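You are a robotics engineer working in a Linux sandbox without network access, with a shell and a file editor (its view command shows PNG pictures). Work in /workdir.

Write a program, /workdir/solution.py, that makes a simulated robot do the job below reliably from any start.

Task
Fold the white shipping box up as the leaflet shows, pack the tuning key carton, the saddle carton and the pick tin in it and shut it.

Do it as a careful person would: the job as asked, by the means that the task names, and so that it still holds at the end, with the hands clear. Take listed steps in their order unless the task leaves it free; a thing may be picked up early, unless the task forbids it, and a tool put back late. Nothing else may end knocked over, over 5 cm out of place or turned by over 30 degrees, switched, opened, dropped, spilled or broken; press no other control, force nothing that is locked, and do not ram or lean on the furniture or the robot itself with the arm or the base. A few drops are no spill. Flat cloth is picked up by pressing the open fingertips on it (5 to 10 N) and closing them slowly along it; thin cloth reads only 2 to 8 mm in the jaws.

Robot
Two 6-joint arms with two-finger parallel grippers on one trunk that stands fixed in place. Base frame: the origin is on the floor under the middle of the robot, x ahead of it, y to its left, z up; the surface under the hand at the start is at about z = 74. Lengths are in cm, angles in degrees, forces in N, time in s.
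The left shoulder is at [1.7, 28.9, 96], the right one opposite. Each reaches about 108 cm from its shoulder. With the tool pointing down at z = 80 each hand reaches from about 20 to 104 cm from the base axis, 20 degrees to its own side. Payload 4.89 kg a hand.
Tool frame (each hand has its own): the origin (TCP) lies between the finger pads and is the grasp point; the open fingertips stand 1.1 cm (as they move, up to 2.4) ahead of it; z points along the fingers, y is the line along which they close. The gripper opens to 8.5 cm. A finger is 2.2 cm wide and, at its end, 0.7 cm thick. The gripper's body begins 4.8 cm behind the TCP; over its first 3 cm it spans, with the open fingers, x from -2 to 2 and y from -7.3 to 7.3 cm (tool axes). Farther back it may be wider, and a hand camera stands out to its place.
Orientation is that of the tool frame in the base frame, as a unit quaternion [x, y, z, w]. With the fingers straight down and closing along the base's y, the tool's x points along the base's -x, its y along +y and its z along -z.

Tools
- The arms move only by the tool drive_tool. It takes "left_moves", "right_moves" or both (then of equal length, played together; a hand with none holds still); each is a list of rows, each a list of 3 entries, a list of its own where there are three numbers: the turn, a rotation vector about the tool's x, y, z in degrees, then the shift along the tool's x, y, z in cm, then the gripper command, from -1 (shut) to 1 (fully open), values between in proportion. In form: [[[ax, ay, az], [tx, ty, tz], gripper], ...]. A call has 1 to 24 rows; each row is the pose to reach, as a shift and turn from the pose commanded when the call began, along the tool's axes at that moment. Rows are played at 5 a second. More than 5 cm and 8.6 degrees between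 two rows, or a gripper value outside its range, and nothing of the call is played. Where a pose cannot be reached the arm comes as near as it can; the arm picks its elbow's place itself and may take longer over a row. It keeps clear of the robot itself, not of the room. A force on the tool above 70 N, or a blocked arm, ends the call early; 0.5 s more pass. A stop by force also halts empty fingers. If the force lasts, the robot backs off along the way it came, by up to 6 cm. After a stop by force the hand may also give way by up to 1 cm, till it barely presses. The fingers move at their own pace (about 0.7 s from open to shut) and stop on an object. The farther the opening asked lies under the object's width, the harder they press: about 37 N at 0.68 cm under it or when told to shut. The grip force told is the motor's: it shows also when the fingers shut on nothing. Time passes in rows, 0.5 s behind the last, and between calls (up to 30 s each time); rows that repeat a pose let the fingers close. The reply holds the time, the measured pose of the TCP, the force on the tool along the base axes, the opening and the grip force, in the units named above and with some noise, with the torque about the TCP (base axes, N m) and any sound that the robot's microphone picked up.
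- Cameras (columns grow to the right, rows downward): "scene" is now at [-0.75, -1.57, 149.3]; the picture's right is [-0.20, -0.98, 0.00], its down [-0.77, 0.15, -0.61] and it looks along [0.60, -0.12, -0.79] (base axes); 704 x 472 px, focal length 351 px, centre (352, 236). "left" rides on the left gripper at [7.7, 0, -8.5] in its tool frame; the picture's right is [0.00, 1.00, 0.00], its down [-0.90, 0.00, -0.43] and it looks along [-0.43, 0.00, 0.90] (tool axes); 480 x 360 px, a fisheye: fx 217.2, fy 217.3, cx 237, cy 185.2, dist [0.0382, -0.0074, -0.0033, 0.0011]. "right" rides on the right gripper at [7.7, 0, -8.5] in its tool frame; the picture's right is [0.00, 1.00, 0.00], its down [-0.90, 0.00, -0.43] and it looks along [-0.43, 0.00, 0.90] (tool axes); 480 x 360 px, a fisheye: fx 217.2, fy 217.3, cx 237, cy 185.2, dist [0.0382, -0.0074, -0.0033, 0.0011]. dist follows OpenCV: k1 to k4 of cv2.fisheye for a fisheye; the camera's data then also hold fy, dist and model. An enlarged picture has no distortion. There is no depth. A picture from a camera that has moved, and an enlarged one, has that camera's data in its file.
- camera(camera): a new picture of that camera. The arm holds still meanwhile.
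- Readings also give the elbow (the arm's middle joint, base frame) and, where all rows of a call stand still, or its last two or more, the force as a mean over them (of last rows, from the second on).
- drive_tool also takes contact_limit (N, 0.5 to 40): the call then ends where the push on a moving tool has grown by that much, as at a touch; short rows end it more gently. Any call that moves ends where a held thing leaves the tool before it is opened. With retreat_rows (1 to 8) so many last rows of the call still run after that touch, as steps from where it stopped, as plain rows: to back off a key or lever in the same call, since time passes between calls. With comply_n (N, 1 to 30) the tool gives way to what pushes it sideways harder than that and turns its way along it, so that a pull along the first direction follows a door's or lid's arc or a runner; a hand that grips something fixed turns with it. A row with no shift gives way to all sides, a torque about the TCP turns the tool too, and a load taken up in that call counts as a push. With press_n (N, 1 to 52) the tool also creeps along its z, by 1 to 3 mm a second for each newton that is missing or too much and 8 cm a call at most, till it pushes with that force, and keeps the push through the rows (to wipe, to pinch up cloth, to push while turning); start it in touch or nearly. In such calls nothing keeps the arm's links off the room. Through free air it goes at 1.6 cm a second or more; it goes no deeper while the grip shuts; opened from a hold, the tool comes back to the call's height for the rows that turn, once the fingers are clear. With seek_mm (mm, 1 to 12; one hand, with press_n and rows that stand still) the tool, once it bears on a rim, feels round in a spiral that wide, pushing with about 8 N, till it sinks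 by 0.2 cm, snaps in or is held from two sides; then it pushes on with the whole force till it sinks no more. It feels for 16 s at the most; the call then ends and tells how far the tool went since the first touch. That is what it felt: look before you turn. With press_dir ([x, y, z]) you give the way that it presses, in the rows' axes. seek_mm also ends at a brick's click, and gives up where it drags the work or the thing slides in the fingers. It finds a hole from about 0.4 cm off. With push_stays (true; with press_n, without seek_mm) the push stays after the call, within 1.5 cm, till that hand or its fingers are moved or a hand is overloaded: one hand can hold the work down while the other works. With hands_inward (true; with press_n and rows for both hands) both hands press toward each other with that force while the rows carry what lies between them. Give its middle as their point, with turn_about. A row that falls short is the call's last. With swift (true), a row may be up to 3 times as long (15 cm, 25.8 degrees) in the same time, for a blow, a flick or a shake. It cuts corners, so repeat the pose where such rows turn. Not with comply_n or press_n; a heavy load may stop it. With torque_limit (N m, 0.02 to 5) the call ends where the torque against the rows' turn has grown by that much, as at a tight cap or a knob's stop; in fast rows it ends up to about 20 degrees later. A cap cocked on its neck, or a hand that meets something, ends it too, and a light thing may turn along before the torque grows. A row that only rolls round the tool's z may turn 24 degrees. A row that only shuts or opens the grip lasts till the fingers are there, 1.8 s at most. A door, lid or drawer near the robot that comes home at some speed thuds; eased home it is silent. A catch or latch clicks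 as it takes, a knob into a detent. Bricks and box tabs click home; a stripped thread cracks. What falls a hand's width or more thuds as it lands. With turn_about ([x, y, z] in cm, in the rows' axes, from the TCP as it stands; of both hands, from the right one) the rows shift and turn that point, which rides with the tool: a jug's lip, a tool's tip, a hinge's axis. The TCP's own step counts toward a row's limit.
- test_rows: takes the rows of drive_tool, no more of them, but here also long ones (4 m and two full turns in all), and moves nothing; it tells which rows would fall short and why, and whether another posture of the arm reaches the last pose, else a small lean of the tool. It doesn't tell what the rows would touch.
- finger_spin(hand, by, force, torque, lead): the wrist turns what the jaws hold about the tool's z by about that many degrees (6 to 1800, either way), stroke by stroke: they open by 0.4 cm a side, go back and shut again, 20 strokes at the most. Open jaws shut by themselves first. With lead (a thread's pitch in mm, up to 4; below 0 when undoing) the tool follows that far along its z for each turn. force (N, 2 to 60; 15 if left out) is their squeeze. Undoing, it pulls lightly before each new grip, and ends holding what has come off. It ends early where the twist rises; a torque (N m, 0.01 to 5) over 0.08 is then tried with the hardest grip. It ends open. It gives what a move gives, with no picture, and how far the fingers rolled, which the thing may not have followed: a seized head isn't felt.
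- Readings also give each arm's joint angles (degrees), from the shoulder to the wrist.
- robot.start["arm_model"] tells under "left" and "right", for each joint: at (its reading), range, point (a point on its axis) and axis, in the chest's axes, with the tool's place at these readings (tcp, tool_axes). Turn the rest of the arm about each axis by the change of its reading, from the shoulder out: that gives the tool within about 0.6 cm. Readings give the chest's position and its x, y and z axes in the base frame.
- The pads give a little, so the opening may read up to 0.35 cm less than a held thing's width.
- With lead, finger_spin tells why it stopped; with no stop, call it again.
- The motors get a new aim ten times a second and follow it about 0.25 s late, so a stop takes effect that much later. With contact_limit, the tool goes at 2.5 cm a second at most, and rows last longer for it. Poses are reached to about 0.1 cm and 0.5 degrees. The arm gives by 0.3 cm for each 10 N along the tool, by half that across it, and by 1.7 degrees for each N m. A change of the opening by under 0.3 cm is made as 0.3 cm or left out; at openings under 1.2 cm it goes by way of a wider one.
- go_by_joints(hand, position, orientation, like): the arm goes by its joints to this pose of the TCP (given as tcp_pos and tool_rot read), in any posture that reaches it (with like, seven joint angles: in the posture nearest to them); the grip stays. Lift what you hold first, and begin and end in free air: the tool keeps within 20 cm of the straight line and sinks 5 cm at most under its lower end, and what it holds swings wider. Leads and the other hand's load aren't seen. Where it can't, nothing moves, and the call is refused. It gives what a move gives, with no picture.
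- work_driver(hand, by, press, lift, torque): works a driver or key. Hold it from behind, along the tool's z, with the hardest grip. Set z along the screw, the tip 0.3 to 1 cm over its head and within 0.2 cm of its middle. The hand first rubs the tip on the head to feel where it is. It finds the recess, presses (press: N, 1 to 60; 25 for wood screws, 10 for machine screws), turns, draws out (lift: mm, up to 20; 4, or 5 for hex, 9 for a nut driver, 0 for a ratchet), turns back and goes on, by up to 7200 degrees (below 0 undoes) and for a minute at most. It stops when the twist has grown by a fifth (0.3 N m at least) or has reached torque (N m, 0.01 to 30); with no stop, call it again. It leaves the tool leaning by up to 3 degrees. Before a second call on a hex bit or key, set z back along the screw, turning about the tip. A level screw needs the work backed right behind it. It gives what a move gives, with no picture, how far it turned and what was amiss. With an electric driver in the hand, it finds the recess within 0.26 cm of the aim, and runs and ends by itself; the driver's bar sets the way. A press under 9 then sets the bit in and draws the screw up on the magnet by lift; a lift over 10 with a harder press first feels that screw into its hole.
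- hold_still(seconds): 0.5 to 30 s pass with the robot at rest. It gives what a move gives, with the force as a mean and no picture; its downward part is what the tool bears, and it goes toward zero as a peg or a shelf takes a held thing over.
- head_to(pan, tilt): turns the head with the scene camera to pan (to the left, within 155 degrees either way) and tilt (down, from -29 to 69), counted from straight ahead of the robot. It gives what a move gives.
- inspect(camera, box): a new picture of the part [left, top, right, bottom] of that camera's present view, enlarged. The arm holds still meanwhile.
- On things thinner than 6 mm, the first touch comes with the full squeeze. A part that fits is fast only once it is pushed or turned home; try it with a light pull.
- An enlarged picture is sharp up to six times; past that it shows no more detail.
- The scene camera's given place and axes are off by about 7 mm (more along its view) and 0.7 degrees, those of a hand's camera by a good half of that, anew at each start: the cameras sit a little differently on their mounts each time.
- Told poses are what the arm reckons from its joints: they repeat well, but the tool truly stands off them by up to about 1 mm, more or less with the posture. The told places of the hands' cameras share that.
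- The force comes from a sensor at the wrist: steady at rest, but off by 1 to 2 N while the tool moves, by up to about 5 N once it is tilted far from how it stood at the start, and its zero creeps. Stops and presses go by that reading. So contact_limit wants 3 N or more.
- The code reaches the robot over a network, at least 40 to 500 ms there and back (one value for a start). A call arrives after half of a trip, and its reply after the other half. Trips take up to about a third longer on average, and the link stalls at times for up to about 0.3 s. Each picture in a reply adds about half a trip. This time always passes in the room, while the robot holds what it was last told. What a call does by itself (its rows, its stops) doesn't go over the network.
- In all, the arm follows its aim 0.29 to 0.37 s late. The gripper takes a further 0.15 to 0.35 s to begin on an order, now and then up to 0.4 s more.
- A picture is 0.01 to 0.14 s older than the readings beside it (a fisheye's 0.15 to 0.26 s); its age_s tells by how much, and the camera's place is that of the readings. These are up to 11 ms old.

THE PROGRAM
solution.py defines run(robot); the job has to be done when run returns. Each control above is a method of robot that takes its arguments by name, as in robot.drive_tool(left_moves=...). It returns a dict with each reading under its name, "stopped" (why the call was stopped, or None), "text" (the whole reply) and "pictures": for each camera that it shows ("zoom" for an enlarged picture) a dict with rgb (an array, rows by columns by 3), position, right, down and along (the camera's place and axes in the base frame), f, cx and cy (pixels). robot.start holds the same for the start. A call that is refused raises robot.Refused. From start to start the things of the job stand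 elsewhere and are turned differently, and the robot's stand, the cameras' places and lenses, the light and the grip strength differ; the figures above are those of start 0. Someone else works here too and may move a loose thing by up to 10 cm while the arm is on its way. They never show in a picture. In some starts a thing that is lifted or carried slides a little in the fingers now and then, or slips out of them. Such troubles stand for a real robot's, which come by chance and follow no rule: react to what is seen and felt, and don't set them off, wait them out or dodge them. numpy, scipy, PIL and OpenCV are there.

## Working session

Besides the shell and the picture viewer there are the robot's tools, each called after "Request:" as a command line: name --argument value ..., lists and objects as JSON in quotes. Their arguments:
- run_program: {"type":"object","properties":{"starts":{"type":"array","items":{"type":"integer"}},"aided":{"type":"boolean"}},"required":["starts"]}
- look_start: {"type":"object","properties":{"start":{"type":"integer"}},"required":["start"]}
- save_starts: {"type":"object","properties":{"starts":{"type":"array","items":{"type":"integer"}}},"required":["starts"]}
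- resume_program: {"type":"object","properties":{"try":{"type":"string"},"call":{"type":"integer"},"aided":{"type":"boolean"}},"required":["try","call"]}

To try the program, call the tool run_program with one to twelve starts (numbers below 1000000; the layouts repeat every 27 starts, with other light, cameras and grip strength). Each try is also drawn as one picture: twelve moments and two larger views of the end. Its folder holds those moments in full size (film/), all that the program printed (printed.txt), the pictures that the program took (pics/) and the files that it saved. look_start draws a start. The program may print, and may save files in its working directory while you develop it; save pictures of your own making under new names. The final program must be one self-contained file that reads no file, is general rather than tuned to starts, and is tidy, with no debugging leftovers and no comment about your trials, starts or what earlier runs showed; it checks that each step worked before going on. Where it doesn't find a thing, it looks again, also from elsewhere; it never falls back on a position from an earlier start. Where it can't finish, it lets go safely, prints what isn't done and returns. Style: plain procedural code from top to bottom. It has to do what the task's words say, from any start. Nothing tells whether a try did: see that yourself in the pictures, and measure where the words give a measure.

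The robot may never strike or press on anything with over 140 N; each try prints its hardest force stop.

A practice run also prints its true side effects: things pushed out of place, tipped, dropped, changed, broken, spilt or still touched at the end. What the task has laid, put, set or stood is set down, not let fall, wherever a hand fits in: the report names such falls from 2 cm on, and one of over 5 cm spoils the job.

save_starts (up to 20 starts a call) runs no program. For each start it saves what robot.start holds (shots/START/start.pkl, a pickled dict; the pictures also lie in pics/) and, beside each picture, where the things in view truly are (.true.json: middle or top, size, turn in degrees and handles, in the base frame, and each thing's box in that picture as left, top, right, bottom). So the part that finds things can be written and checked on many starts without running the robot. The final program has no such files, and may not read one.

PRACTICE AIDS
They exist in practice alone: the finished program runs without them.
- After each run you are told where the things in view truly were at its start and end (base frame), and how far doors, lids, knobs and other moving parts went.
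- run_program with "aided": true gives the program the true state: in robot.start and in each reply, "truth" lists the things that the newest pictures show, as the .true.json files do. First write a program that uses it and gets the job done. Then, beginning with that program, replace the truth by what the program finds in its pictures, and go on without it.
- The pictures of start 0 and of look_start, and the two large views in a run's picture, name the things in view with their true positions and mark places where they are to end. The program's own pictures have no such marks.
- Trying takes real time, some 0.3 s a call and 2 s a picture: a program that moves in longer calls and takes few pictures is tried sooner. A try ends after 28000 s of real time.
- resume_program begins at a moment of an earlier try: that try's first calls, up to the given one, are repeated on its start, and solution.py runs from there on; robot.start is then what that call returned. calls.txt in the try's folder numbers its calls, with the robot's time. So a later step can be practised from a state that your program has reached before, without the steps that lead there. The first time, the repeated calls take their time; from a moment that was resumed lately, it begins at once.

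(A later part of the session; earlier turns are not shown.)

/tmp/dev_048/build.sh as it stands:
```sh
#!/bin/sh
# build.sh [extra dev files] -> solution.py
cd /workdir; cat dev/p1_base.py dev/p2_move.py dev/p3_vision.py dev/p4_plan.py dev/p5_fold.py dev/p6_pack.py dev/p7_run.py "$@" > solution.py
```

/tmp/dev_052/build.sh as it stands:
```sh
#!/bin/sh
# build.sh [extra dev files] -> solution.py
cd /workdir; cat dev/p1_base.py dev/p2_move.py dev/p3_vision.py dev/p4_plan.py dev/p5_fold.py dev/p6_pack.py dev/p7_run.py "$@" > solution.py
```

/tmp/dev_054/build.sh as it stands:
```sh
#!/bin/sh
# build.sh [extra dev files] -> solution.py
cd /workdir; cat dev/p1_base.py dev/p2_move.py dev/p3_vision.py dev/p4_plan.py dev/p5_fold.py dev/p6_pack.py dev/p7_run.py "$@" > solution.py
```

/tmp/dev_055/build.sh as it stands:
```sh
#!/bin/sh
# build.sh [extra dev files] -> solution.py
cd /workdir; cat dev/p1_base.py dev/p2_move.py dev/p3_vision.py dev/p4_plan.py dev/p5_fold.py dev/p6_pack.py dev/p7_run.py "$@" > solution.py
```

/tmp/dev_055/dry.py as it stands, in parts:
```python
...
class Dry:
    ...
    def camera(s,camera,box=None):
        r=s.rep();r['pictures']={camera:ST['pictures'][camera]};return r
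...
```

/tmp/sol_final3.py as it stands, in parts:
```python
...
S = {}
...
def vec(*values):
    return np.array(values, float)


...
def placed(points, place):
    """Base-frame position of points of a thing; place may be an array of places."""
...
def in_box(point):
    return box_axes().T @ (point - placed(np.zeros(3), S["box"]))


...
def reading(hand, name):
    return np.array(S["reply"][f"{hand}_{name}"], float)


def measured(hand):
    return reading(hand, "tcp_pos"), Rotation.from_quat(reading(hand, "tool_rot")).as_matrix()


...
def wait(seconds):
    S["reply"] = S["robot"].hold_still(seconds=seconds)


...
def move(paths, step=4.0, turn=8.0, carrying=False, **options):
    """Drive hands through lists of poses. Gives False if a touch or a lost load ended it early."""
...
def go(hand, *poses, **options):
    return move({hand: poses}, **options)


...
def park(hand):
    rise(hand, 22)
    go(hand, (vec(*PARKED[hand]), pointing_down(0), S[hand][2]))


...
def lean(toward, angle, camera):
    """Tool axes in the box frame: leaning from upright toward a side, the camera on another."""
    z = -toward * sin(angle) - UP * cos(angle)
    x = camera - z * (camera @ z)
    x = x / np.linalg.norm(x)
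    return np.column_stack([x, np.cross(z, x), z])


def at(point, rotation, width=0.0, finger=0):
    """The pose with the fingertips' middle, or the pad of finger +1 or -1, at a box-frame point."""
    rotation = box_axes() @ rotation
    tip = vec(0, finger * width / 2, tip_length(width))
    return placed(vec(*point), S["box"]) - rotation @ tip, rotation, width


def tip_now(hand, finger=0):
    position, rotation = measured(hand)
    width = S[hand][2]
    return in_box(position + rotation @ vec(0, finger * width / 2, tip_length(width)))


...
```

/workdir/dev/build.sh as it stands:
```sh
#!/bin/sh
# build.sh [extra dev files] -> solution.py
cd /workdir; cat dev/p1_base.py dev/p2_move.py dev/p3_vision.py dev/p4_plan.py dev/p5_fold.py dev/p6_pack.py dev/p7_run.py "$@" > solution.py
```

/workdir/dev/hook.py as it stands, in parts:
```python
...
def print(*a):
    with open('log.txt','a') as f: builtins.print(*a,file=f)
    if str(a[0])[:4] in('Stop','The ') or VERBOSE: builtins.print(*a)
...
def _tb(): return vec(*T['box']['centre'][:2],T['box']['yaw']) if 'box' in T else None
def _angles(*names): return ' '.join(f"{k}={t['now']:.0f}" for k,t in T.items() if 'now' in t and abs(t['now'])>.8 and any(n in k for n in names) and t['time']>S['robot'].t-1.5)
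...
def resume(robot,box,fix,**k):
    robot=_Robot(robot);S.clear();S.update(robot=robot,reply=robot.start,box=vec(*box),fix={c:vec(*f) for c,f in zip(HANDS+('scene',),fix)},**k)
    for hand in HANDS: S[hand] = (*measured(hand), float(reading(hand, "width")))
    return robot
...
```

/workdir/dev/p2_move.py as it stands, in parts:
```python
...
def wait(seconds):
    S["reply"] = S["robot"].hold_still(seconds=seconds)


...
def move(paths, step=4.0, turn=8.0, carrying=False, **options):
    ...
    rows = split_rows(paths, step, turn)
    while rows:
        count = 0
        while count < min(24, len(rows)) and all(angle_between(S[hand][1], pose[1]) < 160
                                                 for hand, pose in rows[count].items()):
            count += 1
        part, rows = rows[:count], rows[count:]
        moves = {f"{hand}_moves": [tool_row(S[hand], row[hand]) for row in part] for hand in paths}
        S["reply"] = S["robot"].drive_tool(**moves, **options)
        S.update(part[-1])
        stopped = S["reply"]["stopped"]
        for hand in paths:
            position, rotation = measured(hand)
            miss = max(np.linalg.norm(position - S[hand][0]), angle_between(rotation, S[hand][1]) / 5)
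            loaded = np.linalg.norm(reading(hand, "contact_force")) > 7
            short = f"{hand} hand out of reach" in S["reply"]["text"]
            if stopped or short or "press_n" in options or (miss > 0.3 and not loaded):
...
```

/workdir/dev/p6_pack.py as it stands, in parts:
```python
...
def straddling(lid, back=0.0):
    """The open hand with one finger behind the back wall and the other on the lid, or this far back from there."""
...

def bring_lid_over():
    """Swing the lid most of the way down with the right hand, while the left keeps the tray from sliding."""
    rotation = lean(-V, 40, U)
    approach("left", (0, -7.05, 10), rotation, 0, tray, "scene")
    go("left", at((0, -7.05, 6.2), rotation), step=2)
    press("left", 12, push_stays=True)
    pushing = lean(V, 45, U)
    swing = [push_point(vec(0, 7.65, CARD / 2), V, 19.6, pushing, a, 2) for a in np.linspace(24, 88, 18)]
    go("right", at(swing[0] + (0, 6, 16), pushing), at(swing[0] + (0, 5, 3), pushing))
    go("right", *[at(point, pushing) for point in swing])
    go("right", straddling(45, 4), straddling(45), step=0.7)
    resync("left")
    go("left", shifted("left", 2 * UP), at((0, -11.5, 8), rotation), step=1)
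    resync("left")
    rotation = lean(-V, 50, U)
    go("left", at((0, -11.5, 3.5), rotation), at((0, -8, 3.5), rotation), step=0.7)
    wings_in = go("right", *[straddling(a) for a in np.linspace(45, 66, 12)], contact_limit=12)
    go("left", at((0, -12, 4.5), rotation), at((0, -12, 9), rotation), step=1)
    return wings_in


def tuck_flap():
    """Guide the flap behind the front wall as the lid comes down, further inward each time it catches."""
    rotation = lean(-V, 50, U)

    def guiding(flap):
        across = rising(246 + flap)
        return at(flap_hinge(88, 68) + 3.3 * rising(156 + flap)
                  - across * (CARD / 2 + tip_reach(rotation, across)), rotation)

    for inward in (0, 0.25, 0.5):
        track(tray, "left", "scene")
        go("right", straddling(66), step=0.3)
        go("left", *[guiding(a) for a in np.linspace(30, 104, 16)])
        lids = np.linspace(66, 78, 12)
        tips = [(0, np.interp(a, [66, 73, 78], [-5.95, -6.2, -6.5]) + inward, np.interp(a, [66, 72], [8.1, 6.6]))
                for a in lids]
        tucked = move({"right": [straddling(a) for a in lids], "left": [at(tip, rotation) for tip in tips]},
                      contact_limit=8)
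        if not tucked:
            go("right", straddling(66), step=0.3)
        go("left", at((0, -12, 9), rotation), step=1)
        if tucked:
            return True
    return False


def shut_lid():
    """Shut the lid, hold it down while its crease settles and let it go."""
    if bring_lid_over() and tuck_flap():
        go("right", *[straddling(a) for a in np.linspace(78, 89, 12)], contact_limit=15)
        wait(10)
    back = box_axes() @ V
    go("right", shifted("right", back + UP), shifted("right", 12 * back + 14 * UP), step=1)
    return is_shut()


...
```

```bash
cd /workdir; tail -n 62 runs/066_start2060/calls.txt | sed 's/drive_tool/d/;s/hold_still/h/;s/camera/c/;s/ s / /' | tr '\n' ';'; echo; ls runs/066_start2060/pics/*.png | tail -16 | xargs -n1 basename | tr '\n' ' '; python3 - <<'EOF'
from PIL import Image, ImageDraw
import glob,os
fs=sorted(glob.glob('runs/066_start2060/pics/*_left.png'))[-6:]
W=Image.new('RGB',(3*480,2*360))
for i,f in enumerate(fs):
    im=Image.open(f).copy();ImageDraw.Draw(im).text((2,2),os.path.basename(f),fill='yellow');W.paste(im,(i%3*480,i//3*360))
W.save('/tmp/a.png')
EOF
```

```text
477 772.1 d;478 775.2 d;479 776.3 d;480 777.4 d;481 778.5 h;482 778.6 c;483 779.7 h;484 779.9 c;485 780.0 c;486 782.0 d;487 785.4 d;488 787.1 d;489 788.8 d;490 789.9 h;491 790.0 c;492 790.1 c;493 791.7 d;494 793.2 d;495 796.1 d;496 800.5 d;497 805.8 d;498 807.9 d;499 811.0 d;500 814.2 d;501 816.9 d;502 818.0 h;503 818.1 c;504 818.2 c;505 819.6 d;506 823.7 d;507 827.4 d;508 828.7 d;509 830.5 d;510 831.6 h;511 831.8 c;512 831.9 c;513 833.3 d;514 837.4 d;515 839.2 d;516 840.1 d;517 842.2 d;518 843.3 h;519 843.4 c;520 843.6 c;521 845.0 d;522 849.4 d;523 853.1 d;524 854.2 d;525 856.3 d;526 861.0 d;527 863.1 d;528 863.9 d;529 866.4 d;530 867.9 d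;531 873.5 h;532 874.6 h;533 874.7 c;534 874.9 c;535 875.5 c;536 876.8 d;537 878.1 d;538 879.4 d;
509_left.png 513_left.png 520_left.png 522_left.png 523_scene.png 529_left.png 530_scene.png 541_left.png 542_scene.png 549_left.png 550_scene.png 557_left.png 558_scene.png 571_left.png 572_scene.png 573_left.png 
```

View /tmp/a.png

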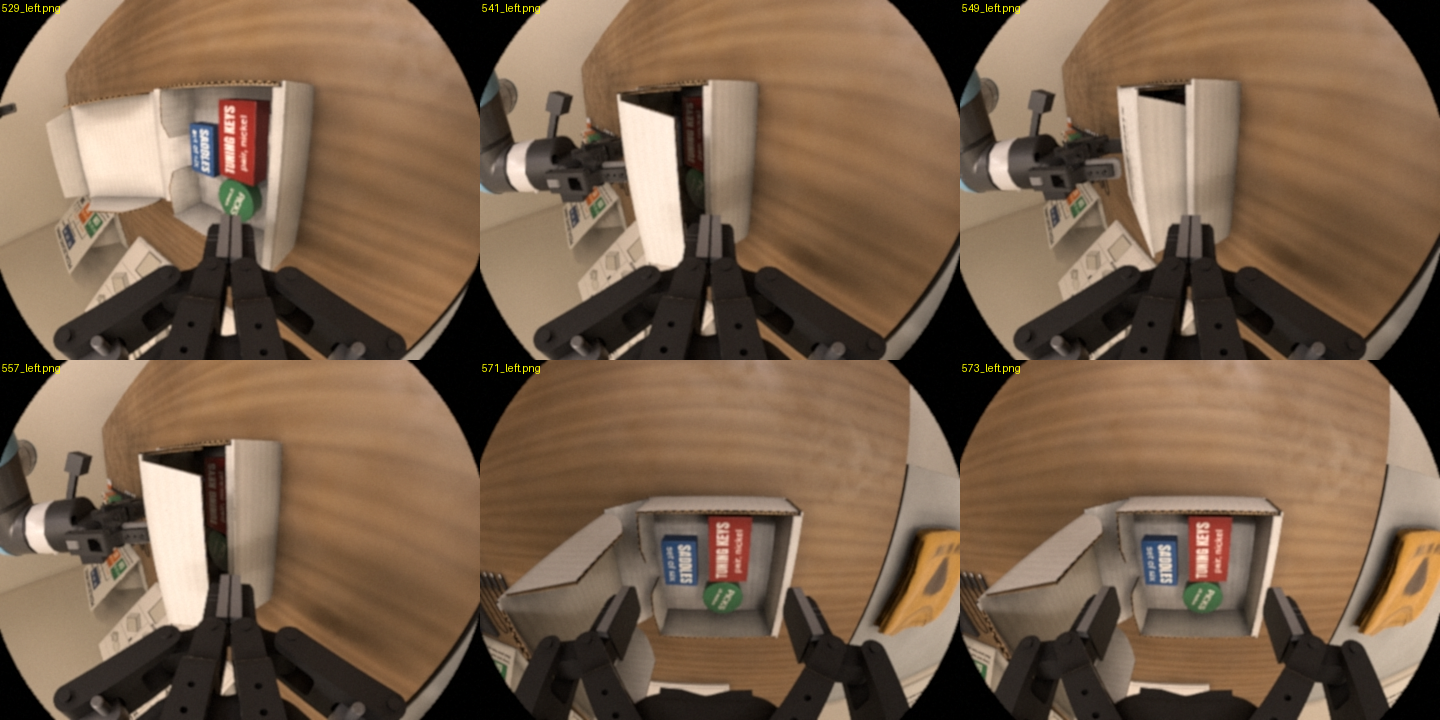

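```bash
cd /workdir; cat > dev/e.py <<'EOF'

VERBOSE=True
def run(robot):
    robot=resume(robot,(53.9,-17.5,179),np.zeros((3,6)))
    p,R=measured('right')
    def miss(b):
        S['box']=b;q=straddling(66);return np.r_[q[0]-p,(q[1]-R).ravel()*10]
    S['box']=least_squares(miss,vec(53.9,-17.5,179)).x
    robot.camera(camera='scene');print('box',S['box'],'true',_tb())
    S['right']=straddling(66);S['left']=(*S['left'][:2],0.)
    def say(t):
        robot.camera(camera='scene')
        print(t,'L',in_box(reading('left','contact_force')+placed(np.zeros(3),S['box'])),'R',in_box(reading('right','contact_force')+placed(np.zeros(3),S['box'])),'tip',tip_now('left'),_angles('lid','back wall','front wall'),S['reply'].get('stopped'))
    say('begin')
    rotation = lean(-V, 50, U)
    for a in np.linspace(66,78,7)[1:]:
        tip=(0, np.interp(a, [66, 73, 78], [-5.95, -6.2, -6.5]), np.interp(a, [66, 72], [8.1, 6.6]))
        move({"right":[straddling(a)],"left":[at(tip,rotation)]},step=.3,contact_limit=20);say(a)
    go("left", at((0, -12, 9), rotation), step=1);say('left away')
    for a in (81,84,87,89):
        go('right',straddling(a),step=.3,contact_limit=20);say(a)
EOF
dev/build.sh dev/hook.py dev/e.py
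```

```text
(no output)
```

Request:
resume_program --try "066_start2060" --call 506 --aided true

```text
start 2060: the program ran to its end; ended at 839 s after 24 calls; force stops 0; side effects: po box back is still touched; po box lid is still touched; picture: runs/067_start2060/film.png
truly, at the start (base frame, cm): white shipping box middle [68.1, -27.9, 74.1], turned 179.0 degrees; tuning key carton middle [50.2, -2.0, 75.2], turned 162.0 degrees; white shipping box inside top [68.1, -28.0, 74.3], turned 179.0 degrees; saddle carton middle [66.7, -1.0, 75.0], turned -142.0 degrees; pick tin middle [91.9, -2.4, 74.9], turned -28.0 degrees; folded yellow t-shirt middle [60.2, 20.5, 77.1], turned -89.0 degrees; white shipping box right lid wing middle [58.0, -48.1, 74.1], turned to 0.0 degrees (shut 90.0, open 0.0); white shipping box right back ear middle [57.1, -37.9, 74.1], turned to 0.0 degrees (shut 90.0, open 0.0); folded yellow t-shirt middle [60.5, 20.9, 75.0], turned -91.0 degrees; white shipping box lid middle [67.7, -48.0, 74.1], turned to 0.0 degrees (shut 90.0, open 0.0); white shipping box back wall middle [67.9, -38.2, 74.1], turned to -0.0 degrees (shut 90.0, open 0.0); black power plug middle [59.4, -60.8, 74.6], turned -90.0 degrees; white shipping box right side middle [57.3, -27.7, 74.1], turned to -0.0 degrees (shut 90.0, open 0.0); white shipping box lid flap middle [67.5, -57.3, 74.1], turned to 0.0 degrees (shut 90.0, open 0.0); black power plug middle [59.4, -64.4, 74.6], turned -90.0 degrees; white shipping box left lid wing middle [77.4, -48.5, 74.1], turned to 0.0 degrees (shut 90.0, open 0.0)
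truly, at the end (base frame, cm): white shipping box middle [54.0, -17.8, 74.1], turned 178.0 degrees; tuning key carton middle [51.3, -16.4, 75.5], turned 178.0 degrees; white shipping box inside top [54.0, -18.0, 74.3], turned 178.0 degrees; saddle carton middle [53.1, -22.1, 75.3], turned -3.0 degrees; pick tin middle [58.3, -17.3, 75.3], turned -24.0 degrees; white shipping box lid middle [54.0, -18.5, 79.8], turned to 89.8 degrees (shut 90.0, open 0.0); white shipping box back wall middle [53.7, -25.6, 76.8], turned to 87.4 degrees (shut 90.0, open 0.0); white shipping box left back ear middle [59.0, -25.3, 76.8], turned to 89.5 degrees (shut 90.0, open 0.0); white shipping box right back ear middle [48.5, -25.0, 76.8], turned to 89.5 degrees (shut 90.0, open 0.0); white shipping box wall top middle [54.2, -10.4, 79.5], turned to 88.4 degrees (shut 90.0, open 0.0); white shipping box left lid wing middle [61.7, -18.3, 77.8], turned to 89.1 degrees (shut 90.0, open 0.0); white shipping box right lid wing middle [46.2, -17.9, 77.8], turned to 88.9 degrees (shut 90.0, open 0.0); white shipping box left side middle [62.1, -18.0, 76.8], turned to 89.9 degrees (shut 90.0, open 0.0); white shipping box lid flap middle [54.2, -11.3, 77.9], turned to 89.4 degrees (shut 90.0, open 0.0); white shipping box front wall middle [54.2, -10.1, 76.8], turned to 89.5 degrees (shut 90.0, open 0.0); white shipping box right side middle [45.8, -17.5, 76.8], turned to 90.0 degrees (shut 90.0, open 0.0)
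truly, parts that move: white shipping box right lid wing turns from 90 (shut) to 0 (open) degrees: 0 at the start, 0 to 150.1 on the way, 88.9 at the end; white shipping box right back ear turns from 90 (shut) to 0 (open) degrees: 0 at the start, -50.3 to 147.7 on the way, 89.5 at the end; white shipping box lid turns from 90 (shut) to 0 (open) degrees: 0 at the start, -0.9 to 89.8 on the way, 89.8 at the end; white shipping box back wall turns from 90 (shut) to 0 (open) degrees: -0 at the start, -0 to 90.5 on the way, 87.4 at the end; white shipping box right side turns from 90 (shut) to 0 (open) degrees: -0 at the start, -0 to 152.3 on the way, 90 at the end; white shipping box lid flap turns from 90 (shut) to 0 (open) degrees: 0 at the start, -31 to 103.2 on the way, 89.4 at the end; white shipping box left lid wing turns from 90 (shut) to 0 (open) degrees: 0 at the start, 0 to 150.2 on the way, 89.1 at the end; white shipping box inner wall turns from 90 (shut) to 0 (open) degrees: -0 at the start, -0 to 109.4 on the way, 90.9 at the end
box [ 54.29 -17.74 178.52] true [ 53.9 -18.  178. ]
begin L [ 2.71 -4.33  1.2 ] R [ 1.24  2.33 -1.5 ] tip [ 0.19 -6.01  8.02] lid flap=102 lid=68 back wall=88 front wall=90 left lid wing=89 None
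68.0 L [ 2.71 -4.13  1.1 ] R [ 0.34  2.41 -1.3 ] tip [ 0.06 -6.    7.65] lid flap=103 lid=70 back wall=88 front wall=90 left lid wing=89 None
70.0 L [ 1.9  -3.65  1.  ] R [ 1.33  2.84 -0.1 ] tip [-0.01 -6.06  7.11] lid flap=103 lid=72 back wall=88 front wall=90 left lid wing=89 None
72.0 L [ 1.7  -3.66  1.2 ] R [ 0.44  2.51 -1.2 ] tip [ 0.   -6.16  6.67] lid flap=103 lid=74 back wall=88 front wall=90 left lid wing=89 None
74.0 L [ 1.19 -3.37 -0.7 ] R [0.94 2.43 1.4 ] tip [-0.01 -6.24  6.54] lid flap=102 lid=74 back wall=88 front wall=90 left lid wing=89 None
76.0 L [ 1.91 -4.15 -1.4 ] R [-0.95  2.08  2.1 ] tip [ 0.01 -6.37  6.52] lid flap=100 lid=75 back wall=88 front wall=90 left lid wing=89 None
78.0 L [ 1.61 -4.26 -1.6 ] R [1.14 2.23 2.5 ] tip [ 0.01 -6.51  6.55] lid flap=95 lid=78 back wall=87 front wall=90 left lid wing=89 None
left away L [ 1.83 -1.05 -0.1 ] R [1.17 1.23 1.8 ] tip [  0.02 -11.9    8.94] lid flap=95 lid=79 back wall=88 front wall=89 left lid wing=89 right lid wing=89 None
81 L [ 1.64 -1.36 -0.3 ] R [1.45 1.94 2.  ] tip [  0.03 -11.88   8.95] lid flap=94 lid=81 back wall=88 front wall=90 left lid wing=89 right lid wing=89 None
84 L [ 1.73 -1.16 -0.4 ] R [1.46 1.44 1.8 ] tip [  0.03 -11.88   8.95] lid flap=93 lid=84 back wall=88 front wall=90 left lid wing=89 right lid wing=89 None
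87 L [ 1.73 -1.26 -0.3 ] R [0.77 1.22 0.8 ] tip [  0.03 -11.87   8.96] lid flap=91 lid=88 back wall=88 front wall=90 left lid wing=89 right lid wing=89 None
89 L [ 1.83 -1.25 -0.3 ] R [0.36 1.51 1.9 ] tip [  0.03 -11.89   8.95] lid flap=89 lid=90 back wall=87 front wall=90 left lid wing=89 right lid wing=89 None
```

```bash
cd /workdir; dev/build.sh; cat runs/067_start2060/log.txt | cut -c1-230
```

```text
box [ 54.29 -17.74 178.52] true [ 53.9 -18.  178. ]
begin L [ 2.71 -4.33  1.2 ] R [ 1.24  2.33 -1.5 ] tip [ 0.19 -6.01  8.02] lid flap=102 lid=68 back wall=88 front wall=90 left lid wing=89 None
68.0 L [ 2.71 -4.13  1.1 ] R [ 0.34  2.41 -1.3 ] tip [ 0.06 -6.    7.65] lid flap=103 lid=70 back wall=88 front wall=90 left lid wing=89 None
70.0 L [ 1.9  -3.65  1.  ] R [ 1.33  2.84 -0.1 ] tip [-0.01 -6.06  7.11] lid flap=103 lid=72 back wall=88 front wall=90 left lid wing=89 None
72.0 L [ 1.7  -3.66  1.2 ] R [ 0.44  2.51 -1.2 ] tip [ 0.   -6.16  6.67] lid flap=103 lid=74 back wall=88 front wall=90 left lid wing=89 None
74.0 L [ 1.19 -3.37 -0.7 ] R [0.94 2.43 1.4 ] tip [-0.01 -6.24  6.54] lid flap=102 lid=74 back wall=88 front wall=90 left lid wing=89 None
76.0 L [ 1.91 -4.15 -1.4 ] R [-0.95  2.08  2.1 ] tip [ 0.01 -6.37  6.52] lid flap=100 lid=75 back wall=88 front wall=90 left lid wing=89 None
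78.0 L [ 1.61 -4.26 -1.6 ] R [1.14 2.23 2.5 ] tip [ 0.01 -6.51  6.55] lid flap=95 lid=78 back wall=87 front wall=90 left lid wing=89 None
left away L [ 1.83 -1.05 -0.1 ] R [1.17 1.23 1.8 ] tip [  0.02 -11.9    8.94] lid flap=95 lid=79 back wall=88 front wall=89 left lid wing=89 right lid wing=89 None
81 L [ 1.64 -1.36 -0.3 ] R [1.45 1.94 2.  ] tip [  0.03 -11.88   8.95] lid flap=94 lid=81 back wall=88 front wall=90 left lid wing=89 right lid wing=89 None
84 L [ 1.73 -1.16 -0.4 ] R [1.46 1.44 1.8 ] tip [  0.03 -11.88   8.95] lid flap=93 lid=84 back wall=88 front wall=90 left lid wing=89 right lid wing=89 None
87 L [ 1.73 -1.26 -0.3 ] R [0.77 1.22 0.8 ] tip [  0.03 -11.87   8.96] lid flap=91 lid=88 back wall=88 front wall=90 left lid wing=89 right lid wing=89 None
89 L [ 1.83 -1.25 -0.3 ] R [0.36 1.51 1.9 ] tip [  0.03 -11.89   8.95] lid flap=89 lid=90 back wall=87 front wall=90 left lid wing=89 right lid wing=89 None
```

```bash
cd /workdir; cat > dev/e.py <<'EOF'

VERBOSE=True
def run(robot):
    robot=resume(robot,(53.9,-18.0,178),np.zeros((3,6)))
    print(S['reply'].get('stopped'));print(*[l for l in S['reply']['text'].split('\n') if 'force' in l or 'pos' in l or 'heard' in l],sep_='') if 0 else None
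    for l in S['reply']['text'].split('\n'):
        if 'contact_force' in l or 'tcp_pos' in l or 'sound' in l or 'heard' in l: print(l[:200])
    robot.camera(camera='scene');S['box']=_tb();S['left']=(*S['left'][:2],0.)
    print('box',S['box'],'tip',tip_now('left'),_angles('lid','back wall','front wall'))
    wait(1);print(reading('left','contact_force'),reading('right','contact_force'))
EOF
dev/build.sh dev/hook.py dev/e.py
```

```text
(no output)
```

Request:
resume_program --try "066_start2060" --call 507 --aided true

```text
start 2060: the program ran to its end; ended at 829 s after 2 calls; force stops 0; side effects: po box back is still touched; po box flap is still touched; picture: runs/068_start2060/film.png
truly, at the start (base frame, cm): white shipping box middle [68.1, -27.9, 74.1], turned 179.0 degrees; tuning key carton middle [50.2, -2.0, 75.2], turned 162.0 degrees; white shipping box inside top [68.1, -28.0, 74.3], turned 179.0 degrees; saddle carton middle [66.7, -1.0, 75.0], turned -142.0 degrees; pick tin middle [91.9, -2.4, 74.9], turned -28.0 degrees; folded yellow t-shirt middle [60.2, 20.5, 77.1], turned -89.0 degrees; white shipping box right lid wing middle [58.0, -48.1, 74.1], turned to 0.0 degrees (shut 90.0, open 0.0); white shipping box right back ear middle [57.1, -37.9, 74.1], turned to 0.0 degrees (shut 90.0, open 0.0); folded yellow t-shirt middle [60.5, 20.9, 75.0], turned -91.0 degrees; white shipping box lid middle [67.7, -48.0, 74.1], turned to 0.0 degrees (shut 90.0, open 0.0); white shipping box back wall middle [67.9, -38.2, 74.1], turned to -0.0 degrees (shut 90.0, open 0.0); black power plug middle [59.4, -60.8, 74.6], turned -90.0 degrees; white shipping box right side middle [57.3, -27.7, 74.1], turned to -0.0 degrees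 (shut 90.0, open 0.0); white shipping box lid flap middle [67.5, -57.3, 74.1], turned to 0.0 degrees (shut 90.0, open 0.0); black power plug middle [59.4, -64.4, 74.6], turned -90.0 degrees; white shipping box left lid wing middle [77.4, -48.5, 74.1], turned to 0.0 degrees (shut 90.0, open 0.0)
truly, at the end (base frame, cm): white shipping box middle [53.9, -17.9, 74.1], turned 178.0 degrees; tuning key carton middle [51.3, -16.5, 75.5], turned 178.0 degrees; saddle carton middle [53.0, -22.2, 75.3], turned -3.0 degrees; pick tin middle [58.3, -17.3, 75.3], turned -24.0 degrees; white shipping box lid flap middle [54.1, -11.7, 80.8], turned to 94.7 degrees (shut 90.0, open 0.0); white shipping box wall top middle [54.2, -10.5, 79.5], turned to 88.4 degrees (shut 90.0, open 0.0); white shipping box lid middle [53.9, -18.9, 81.2], turned to 79.2 degrees (shut 90.0, open 0.0); white shipping box back wall middle [53.7, -25.7, 76.8], turned to 86.3 degrees (shut 90.0, open 0.0); white shipping box front wall middle [54.2, -10.2, 76.8], turned to 89.5 degrees (shut 90.0, open 0.0); white shipping box right back ear middle [48.5, -25.1, 76.8], turned to 89.4 degrees (shut 90.0, open 0.0); white shipping box right lid wing middle [46.2, -17.9, 79.3], turned to 88.9 degrees (shut 90.0, open 0.0); white shipping box left side middle [62.1, -18.1, 76.8], turned to 89.9 degrees (shut 90.0, open 0.0); white shipping box right side middle [45.8, -17.6, 76.8], turned to 90.0 degrees (shut 90.0, open 0.0); folded yellow t-shirt middle [60.2, 20.5, 77.1], turned -89.0 degrees; folded yellow t-shirt middle [60.5, 20.9, 75.0], turned -91.0 degrees; black power plug middle [59.4, -60.8, 74.6], turned -90.0 degrees
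truly, parts that move: white shipping box right lid wing turns from 90 (shut) to 0 (open) degrees: 0 at the start, 0 to 89 on the way, 88.9 at the end; white shipping box right back ear turns from 90 (shut) to 0 (open) degrees: 0 at the start, 0 to 89.5 on the way, 89.4 at the end; white shipping box lid turns from 90 (shut) to 0 (open) degrees: 0 at the start, 0 to 79.2 on the way, 79.2 at the end; white shipping box back wall turns from 90 (shut) to 0 (open) degrees: -0 at the start, -0 to 88.5 on the way, 86.3 at the end; white shipping box right side turns from 90 (shut) to 0 (open) degrees: -0 at the start, -0 to 90 on the way, 90 at the end; white shipping box lid flap turns from 90 (shut) to 0 (open) degrees: 0 at the start, 0 to 101.5 on the way, 94.7 at the end; white shipping box left lid wing turns from 90 (shut) to 0 (open) degrees: 0 at the start, 0 to 0 on the way, 0 at the end; white shipping box wall top turns from 90 (shut) to 0 (open) degrees: 88.4 at the start, 88.4 to 88.4 on the way, 88.4 at the end
stopped in row 12 (right hand): the force on the tool changed by as much as was asked; the commanded pose now lies on the row's line, as far along as the tool got
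left_tcp_pos: [54.28, -9.4, 82.0]
left_contact_force: [-2.0, 3.5, -0.5]
right_tcp_pos: [54.15, -22.39, 80.94]
right_contact_force: [-1.4, -2.0, 1.9]
box [ 53.9 -18.  178. ] tip [-0.1  -6.76  6.44] lid flap=97 lid=77 front wall=90 back wall=88 right lid wing=89
[-2.4  3.6  0.8] [-1.  -1.4 -0.9]
```

```bash
cd /workdir; dev/build.sh; grep -n "def persist" -A16 dev/p5_fold.py dev/p4_plan.py dev/p3_vision.py | cut -d- -f3- | cut -c1-140; grep -n "def push_point" -A14 dev/p5_fold.py;  grep -n "def lid_hinge" -A12 dev/p*.py | cut -c1-160
```

```text
dev/p5_fold.py:3:def persist(what, step, *arguments):
    """Repeat a step until its own check passes."""
    for _ in range(3):
        if step(*arguments):
            return
    raise Trouble(f"{what} did not work")


def hold_floor(hand, u, v, rotation, width, force):
    """Press the floor of the box down with the fingertips, and leave the hand pressing."""
    z = CARD + tip_reach(rotation, -UP)
    for _ in range(3):
        go(hand, at((u, v, z + 2), rotation, width), step=2)
        go(hand, at((u, v, z + 0.25), rotation, width), step=2)
        press(hand, force, push_stays=True)
        if track(lying(ENDS), "left", "right") < 1.5 and abs(tip_now(hand)[2] - z) < 0.5:
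            return
36:def push_point(hinge, outward, length, rotation, angle, overlap):
37-    """Where shut fingertips stand to hold a panel, hinged on the table, at an angle from beneath."""
38-    finger = rotation[:, 2]
39-    slope = np.degrees(np.arctan2(-finger[2], -finger @ outward))
40-    along, across = outward * cos(angle) + UP * sin(angle), UP * cos(angle) - outward * sin(angle)
41-    if angle < slope:
42-        back = UP * cos(slope) - outward * sin(slope)
43-        point = hinge + length * along - CARD / 2 * across + overlap * finger - back * tip_reach(rotation, back)
44-    else:
45-        point = hinge + (length - overlap) * along - across * (CARD / 2 + tip_reach(rotation, across))
46-    return vec(*point[:2], max(point[2], tip_reach(rotation, -UP) + 0.08))
47-
48-
49-def fold_side(sign):
50-    """Prise a side wall off the table and fold it far over, so that it springs back to upright."""
dev/p5_fold.py:214:def lid_hinge(wall):
dev/p5_fold.py-215-    return vec(0, 7.65, CARD / 2) + 5.3 * rising(wall)
dev/p5_fold.py-216-
dev/p5_fold.py-217-
dev/p5_fold.py-218-def flap_hinge(wall, lid):
dev/p5_fold.py-219-    return lid_hinge(wall) + 14.3 * rising(wall + lid)
dev/p5_fold.py-220-
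dev/p5_fold.py-221-
dev/p5_fold.py-222-def on_flap(wall, lid, slope, width, out=0.0):
dev/p5_fold.py-223-    """The pose that pinches the flap, which points at slope from the table."""
dev/p5_fold.py-224-    return at(flap_hinge(wall, lid) + (1.4 + out) * rising(slope), lean(V, 90 - slope, U), width)
dev/p5_fold.py-225-
dev/p5_fold.py-226-
```

```bash
cd /workdir
grep -H "tuck_flap\|bring_lid_over\|shut_lid" runs/0{46,47,48,49,50,51,52,54,55}_*/log.txt 2>/dev/null | grep stopped | sed 's/runs.//;s/.log.txt//;s/the force on the tool.*; [a-z ]*/ /' | cut -c1-170
python3 - <<'EOF'
import glob
for r in('056','060','066'):
    out=[]
    for d in sorted(glob.glob(f'/workdir/runs/{r}_*')):
        c=[l.split() for l in open(d+'/calls.txt')];s=''.join(x[-1][0] for x in c)
        out.append(f"{d.split('start')[1]}:{s[-60:].count('hccdddd')}")
    print(r,*out)
EOF
```

```text
052_start30:    [464] stopped in row 12 (right hand):  _box:1396>shut_lid:1498>shut_lid:1349>tuck_flap:1337
052_start39:    [434] stopped in row 3 (right hand): the held thing left the tool; the commanded pose is now the shut_box:1396>shut_lid:1498>shut_lid:1349>tuck_flap:1341
052_start41:    [453] stopped in row 3 (right hand): the held thing left the tool; the commanded pose is now the shut_box:1396>shut_lid:1498>shut_lid:1349>tuck_flap:1341
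054_start132:    [497] stopped in row 12 (right hand):  _box:1402>shut_lid:1506>shut_lid:1355>tuck_flap:1343
055_start165:    [485] stopped in row 3 (right hand): the held thing left the tool; the commanded pose is now the shut_box:1402>shut_lid:1506>shut_lid:1355>tuck_flap:1347
055_start174:    [467] stopped in row 3 (right hand): the held thing left the tool; the commanded pose is now the shut_box:1402>shut_lid:1506>shut_lid:1355>tuck_flap:1347
055_start176:    [469] stopped in row 12 (right hand):  _box:1402>shut_lid:1506>shut_lid:1355>tuck_flap:1343
055_start177:    [478] stopped in row 12 (right hand):  _box:1402>shut_lid:1506>shut_lid:1355>tuck_flap:1343
056 1000:2 1013:2 1026:2 1039:2 1052:2 1065:2 1078:2 1091:2 1104:2 1117:2 1130:2 1143:2
060 2011:3 2018:3 2025:3 2032:4 2039:3 2046:3 2053:3 2060:4 2067:3 2074:3 2081:4 2088:3
066 2032:3 2060:5
```

```bash
cd /workdir; python3 - <<'EOF'
p='dev/p6_pack.py';s=open(p).read()
def rep(a,b):
    global s
    assert a in s,a
    s=s.replace(a,b)
rep('''def bring_lid_over():''','''def ease_along(paths, limit):
    """Follow paths with at most this push. Friction may stop them once; gives False if they are stopped twice."""
    ends = {hand: poses[-1:] for hand, poses in paths.items()}
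    return move(paths, contact_limit=limit) or move(ends, step=0.15, contact_limit=limit)


def bring_lid_over():''')
rep('''go("right", *[straddling(a) for a in np.linspace(45, 66, 12)], contact_limit=12)''','''ease_along({"right": [straddling(a) for a in np.linspace(45, 66, 12)]}, 12)''')
rep('''        lids = np.linspace(66, 78, 12)
        tips = [(0, np.interp(a, [66, 73, 78], [-5.95, -6.2, -6.5]) + inward, np.interp(a, [66, 72], [8.1, 6.6]))
                for a in lids]
        tucked = move({"right": [straddling(a) for a in lids], "left": [at(tip, rotation) for tip in tips]},
                      contact_limit=8)
''','''        lids = np.linspace(66, 81, 15)
        tips = [(0, np.interp(a, [66, 73, 78, 81], [-5.95, -6.2, -6.5, -7]) + inward,
                 np.interp(a, [66, 72], [8.1, 6.6])) for a in lids]
        tucked = ease_along({"right": [straddling(a) for a in lids], "left": [at(tip, rotation) for tip in tips]}, 8)
''')
rep('''go("right", *[straddling(a) for a in np.linspace(78, 89, 12)], contact_limit=15)''','''ease_along({"right": [straddling(a) for a in np.linspace(81, 89, 9)]}, 15)''')
open(p,'w').write(s)
EOF
cat > dev/e.py <<'EOF'

VERBOSE=True
ERR=[(0,1.1,0),(.39,.26,.5)]
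def track(*a):
    S['robot'].camera(camera='scene');e=ERR.pop(0) if len(ERR)>1 else ERR[0]
    if _tb() is not None: S['box']=_tb()+e
    print('track',S['box'],_angles('lid','back wall'));return 0
_ease=ease_along
def ease_along(p,l):
    r=_ease(p,l);f=reading('right','contact_force');S['robot'].camera(camera='scene');print('ease',r,f,_angles('lid','back wall','front wall'));return r
def bring_lid_over(): return True
def is_shut():
    park('right');wait(5);S['robot'].camera(camera='scene');return True
def run(robot):
    robot=resume(robot,(53.9,-18.0,178),np.zeros((3,6)));S['left']=(*S['left'][:2],0.);S['right']=(*S['right'][:2],8.4)
    shut_lid()
EOF
dev/build.sh dev/hook.py dev/e.py; awk 'length>120' dev/p6_pack.py
```

```text
(no output)
```

Request:
resume_program --try "066_start2060" --call 501 --aided true

```text
start 2060: the program ran to its end; ended at 856 s after 14 calls; force stops 0; side effects: none; picture: runs/069_start2060/film.png
truly, at the start (base frame, cm): white shipping box middle [68.1, -27.9, 74.1], turned 179.0 degrees; tuning key carton middle [50.2, -2.0, 75.2], turned 162.0 degrees; white shipping box inside top [68.1, -28.0, 74.3], turned 179.0 degrees; saddle carton middle [66.7, -1.0, 75.0], turned -142.0 degrees; pick tin middle [91.9, -2.4, 74.9], turned -28.0 degrees; folded yellow t-shirt middle [60.2, 20.5, 77.1], turned -89.0 degrees; white shipping box right lid wing middle [58.0, -48.1, 74.1], turned to 0.0 degrees (shut 90.0, open 0.0); white shipping box right back ear middle [57.1, -37.9, 74.1], turned to 0.0 degrees (shut 90.0, open 0.0); folded yellow t-shirt middle [60.5, 20.9, 75.0], turned -91.0 degrees; white shipping box lid middle [67.7, -48.0, 74.1], turned to 0.0 degrees (shut 90.0, open 0.0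); white shipping box back wall middle [67.9, -38.2, 74.1], turned to -0.0 degrees (shut 90.0, open 0.0); black power plug middle [59.4, -60.8, 74.6], turned -90.0 degrees; white shipping box right side middle [57.3, -27.7, 74.1], turned to -0.0 degrees (shut 90.0, open 0.0); white shipping box lid flap middle [67.5, -57.3, 74.1], turned to 0.0 degrees (shut 90.0, open 0.0); black power plug middle [59.4, -64.4, 74.6], turned -90.0 degrees; white shipping box left lid wing middle [77.4, -48.5, 74.1], turned to 0.0 degrees (shut 90.0, open 0.0)
truly, at the end (base frame, cm): white shipping box middle [53.7, -17.0, 74.1], turned 179.0 degrees; tuning key carton middle [51.0, -15.8, 75.5], turned 179.0 degrees; white shipping box inside top [53.7, -17.2, 74.3], turned 179.0 degrees; saddle carton middle [52.8, -21.4, 75.3], turned -2.0 degrees; pick tin middle [58.0, -16.5, 75.3], turned -24.0 degrees; white shipping box wall top middle [53.8, -9.7, 79.5], turned to 88.4 degrees (shut 90.0, open 0.0); white shipping box front wall middle [53.8, -9.3, 76.8], turned to 89.5 degrees (shut 90.0, open 0.0); white shipping box lid flap middle [53.8, -10.5, 77.6], turned to 88.3 degrees (shut 90.0, open 0.0); white shipping box inner wall middle [53.8, -10.0, 76.9], turned to 90.9 degrees (shut 90.0, open 0.0); white shipping box left front ear middle [59.0, -9.7, 76.8], turned to 89.6 degrees (shut 90.0, open 0.0); white shipping box right front ear middle [48.6, -9.6, 76.8], turned to 89.6 degrees (shut 90.0, open 0.0); white shipping box lid middle [53.6, -17.7, 79.6], turned to 91.2 degrees (shut 90.0, open 0.0); white shipping box left lid wing middle [61.4, -17.5, 77.6], turned to 89.0 degrees (shut 90.0, open 0.0); white shipping box right lid wing middle [45.9, -17.2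, 77.6], turned to 88.8 degrees (shut 90.0, open 0.0); white shipping box left side middle [61.8, -17.1, 76.8], turned to 89.9 degrees (shut 90.0, open 0.0); white shipping box right side middle [45.5, -16.9, 76.8], turned to 90.0 degrees (shut 90.0, open 0.0)
truly, parts that move: white shipping box right lid wing turns from 90 (shut) to 0 (open) degrees: 0 at the start, 0 to 150.1 on the way, 88.8 at the end; white shipping box right back ear turns from 90 (shut) to 0 (open) degrees: 0 at the start, -50.3 to 147.7 on the way, 89.5 at the end; white shipping box lid turns from 90 (shut) to 0 (open) degrees: 0 at the start, -0.9 to 91.2 on the way, 91.2 at the end; white shipping box back wall turns from 90 (shut) to 0 (open) degrees: -0 at the start, -0 to 90.5 on the way, 87.5 at the end; white shipping box right side turns from 90 (shut) to 0 (open) degrees: -0 at the start, -0 to 152.3 on the way, 90 at the end; white shipping box lid flap turns from 90 (shut) to 0 (open) degrees: 0 at the start, -31 to 98.5 on the way, 88.3 at the end; white shipping box left lid wing turns from 90 (shut) to 0 (open) degrees: 0 at the start, 0 to 150.2 on the way, 89 at the end; white shipping box inner wall turns from 90 (shut) to 0 (open) degrees: -0 at the start, -0 to 109.4 on the way, 90.9 at the end
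track [ 53.9 -16.9 179. ] lid=65 back wall=90 lid flap=53 left lid wing=89 right lid wing=89
ease True [-0.5 -1.2  1.7] lid=82 back wall=88 lid flap=95 left lid wing=89 front wall=90
ease True [-0.4  0.   1.3] lid=91 back wall=88 lid flap=88 left lid wing=89 right lid wing=89 front wall=90
[14] t=855 shut True None lid=91 lid flap=88 left lid wing=89 right lid wing=89
```

```bash
cd /workdir; dev/build.sh; cut -c1-200 runs/069_start2060/log.txt
```

```text
track [ 53.9 -16.9 179. ] lid=65 back wall=90 lid flap=53 left lid wing=89 right lid wing=89
ease True [-0.5 -1.2  1.7] lid=82 back wall=88 lid flap=95 left lid wing=89 front wall=90
ease True [-0.4  0.   1.3] lid=91 back wall=88 lid flap=88 left lid wing=89 right lid wing=89 front wall=90
[14] t=855 shut True None lid=91 lid flap=88 left lid wing=89 right lid wing=89
```

```bash
cd /workdir
python3 - <<'EOF'
p='dev/e.py';s=open(p).read()
s=s.replace("ERR=[(0,1.1,0),(.39,.26,.5)]","""ERR=[(0,0,0),(.39,.26,.5)]
N=[0]
_at=at
def at(point,rotation,*a,**k):
    if N[0]==1 and np.allclose(rotation,lean(-V,50,U)): point=vec(*point)-(0,.9,0)
    return _at(point,rotation,*a,**k)""").replace("def track(*a):\n","def track(*a):\n    N[0]+=1\n")
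open(p,'w').write(s)
EOF
dev/build.sh dev/hook.py dev/e.py; python3 -c "import ast;ast.parse(open('solution.py').read())"
```

```text
(no output)
```

Request:
resume_program --try "066_start2060" --call 501 --aided true

```text
start 2060: the program ran to its end; ended at 870 s after 23 calls; force stops 0; side effects: none; picture: runs/070_start2060/film.png
truly, at the start (base frame, cm): white shipping box middle [68.1, -27.9, 74.1], turned 179.0 degrees; tuning key carton middle [50.2, -2.0, 75.2], turned 162.0 degrees; white shipping box inside top [68.1, -28.0, 74.3], turned 179.0 degrees; saddle carton middle [66.7, -1.0, 75.0], turned -142.0 degrees; pick tin middle [91.9, -2.4, 74.9], turned -28.0 degrees; folded yellow t-shirt middle [60.2, 20.5, 77.1], turned -89.0 degrees; white shipping box right lid wing middle [58.0, -48.1, 74.1], turned to 0.0 degrees (shut 90.0, open 0.0); white shipping box right back ear middle [57.1, -37.9, 74.1], turned to 0.0 degrees (shut 90.0, open 0.0); folded yellow t-shirt middle [60.5, 20.9, 75.0], turned -91.0 degrees; white shipping box lid middle [67.7, -48.0, 74.1], turned to 0.0 degrees (shut 90.0, open 0.0); white shipping box back wall middle [67.9, -38.2, 74.1], turned to -0.0 degrees (shut 90.0, open 0.0); black power plug middle [59.4, -60.8, 74.6], turned -90.0 degrees; white shipping box right side middle [57.3, -27.7, 74.1], turned to -0.0 degrees (shut 90.0, open 0.0); white shipping box lid flap middle [67.5, -57.3, 74.1], turned to 0.0 degrees (shut 90.0, open 0.0); black power plug middle [59.4, -64.4, 74.6], turned -90.0 degrees; white shipping box left lid wing middle [77.4, -48.5, 74.1], turned to 0.0 degrees (shut 90.0, open 0.0)
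truly, at the end (base frame, cm): white shipping box middle [53.9, -17.9, 74.1], turned 179.0 degrees; tuning key carton middle [51.3, -16.5, 75.5], turned 179.0 degrees; saddle carton middle [53.1, -22.2, 75.3], turned -2.0 degrees; pick tin middle [58.3, -17.3, 75.3], turned -23.0 degrees; white shipping box wall top middle [54.0, -10.6, 79.5], turned to 88.4 degrees (shut 90.0, open 0.0); white shipping box lid flap middle [54.0, -11.4, 77.9], turned to 89.3 degrees (shut 90.0, open 0.0); white shipping box front wall middle [54.0, -10.2, 76.8], turned to 89.5 degrees (shut 90.0, open 0.0); white shipping box lid middle [53.9, -18.7, 79.8], turned to 89.9 degrees (shut 90.0, open 0.0); white shipping box left lid wing middle [61.7, -18.4, 77.8], turned to 88.5 degrees (shut 90.0, open 0.0); white shipping box right lid wing middle [46.2, -18.1, 77.8], turned to 88.4 degrees (shut 90.0, open 0.0); white shipping box left side middle [62.1, -18.0, 76.8], turned to 89.9 degrees (shut 90.0, open 0.0); white shipping box right side middle [45.8, -17.8, 76.8], turned to 90.0 degrees (shut 90.0, open 0.0); white shipping box back wall middle [53.8, -25.7, 76.8], turned to 87.4 degrees (shut 90.0, open 0.0); white shipping box left back ear middle [59.1, -25.3, 76.8], turned to 89.5 degrees (shut 90.0, open 0.0); white shipping box right back ear middle [48.6, -25.2, 76.8], turned to 89.5 degrees (shut 90.0, open 0.0); folded yellow t-shirt middle [60.2, 20.5, 77.1], turned -89.0 degrees
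truly, parts that move: white shipping box right lid wing turns from 90 (shut) to 0 (open) degrees: 0 at the start, 0 to 89 on the way, 88.4 at the end; white shipping box right back ear turns from 90 (shut) to 0 (open) degrees: 0 at the start, 0 to 90 on the way, 89.5 at the end; white shipping box lid turns from 90 (shut) to 0 (open) degrees: 0 at the start, 0 to 89.9 on the way, 89.9 at the end; white shipping box back wall turns from 90 (shut) to 0 (open) degrees: -0 at the start, -0 to 90.5 on the way, 87.4 at the end; white shipping box right side turns from 90 (shut) to 0 (open) degrees: -0 at the start, -0 to 90 on the way, 90 at the end; white shipping box lid flap turns from 90 (shut) to 0 (open) degrees: 0 at the start, 0 to 94.9 on the way, 89.3 at the end; white shipping box left lid wing turns from 90 (shut) to 0 (open) degrees: 0 at the start, 0 to 89.2 on the way, 88.5 at the end; white shipping box left back ear turns from 90 (shut) to 0 (open) degrees: 90 at the start, 89.3 to 90 on the way, 89.5 at the end
track [ 53.9 -18.  179. ] lid=65 back wall=90 lid flap=53 left lid wing=89 right lid wing=89
    [4] stopped in row 11 (right hand): the force on the tool changed by as much as was asked; the shut_lid:1538>shut_lid:1387>tuck_flap:1376>ease_along:1569>ease_along:1336
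    [5] stopped in row 4 (right hand): the force on the tool changed by as much as was asked; the  shut_lid:1538>shut_lid:1387>tuck_flap:1376>ease_along:1569>ease_along:1336
ease False [-1.  -0.9 -0.5] lid=79 back wall=86 lid flap=69 left lid wing=89 right lid wing=89 front wall=90
track [ 54.29 -17.94 179.5 ] lid=68 back wall=88 lid flap=54 left lid wing=89 right lid wing=89
    [12] stopped in row 15 (right hand): the force on the tool changed by as much as was asked; the shut_lid:1538>shut_lid:1387>tuck_flap:1376>ease_along:1569>ease_along:1336
ease True [-0.8  0.2  0.3] lid=85 back wall=87 lid flap=92 left lid wing=89 right lid wing=88 front wall=90
ease True [-0.2 -0.7  1.8] lid=90 back wall=87 lid flap=90 left lid wing=88 right lid wing=88 front wall=90
[23] t=870 shut True None lid=90 back wall=87 lid flap=89 left lid wing=88 right lid wing=88
```

```bash
cd /workdir; dev/build.sh; cut -c1-130 $(ls -d runs/0[67]*_start2060 | tail -1)/log.txt
```

```text
track [ 53.9 -18.  179. ] lid=65 back wall=90 lid flap=53 left lid wing=89 right lid wing=89
    [4] stopped in row 11 (right hand): the force on the tool changed by as much as was asked; the shut_lid:1538>shut_lid:1387>tuc
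    [5] stopped in row 4 (right hand): the force on the tool changed by as much as was asked; the  shut_lid:1538>shut_lid:1387>tuc
ease False [-1.  -0.9 -0.5] lid=79 back wall=86 lid flap=69 left lid wing=89 right lid wing=89 front wall=90
track [ 54.29 -17.94 179.5 ] lid=68 back wall=88 lid flap=54 left lid wing=89 right lid wing=89
    [12] stopped in row 15 (right hand): the force on the tool changed by as much as was asked; the shut_lid:1538>shut_lid:1387>tu
ease True [-0.8  0.2  0.3] lid=85 back wall=87 lid flap=92 left lid wing=89 right lid wing=88 front wall=90
ease True [-0.2 -0.7  1.8] lid=90 back wall=87 lid flap=90 left lid wing=88 right lid wing=88 front wall=90
[23] t=870 shut True None lid=90 back wall=87 lid flap=89 left lid wing=88 right lid wing=88
```

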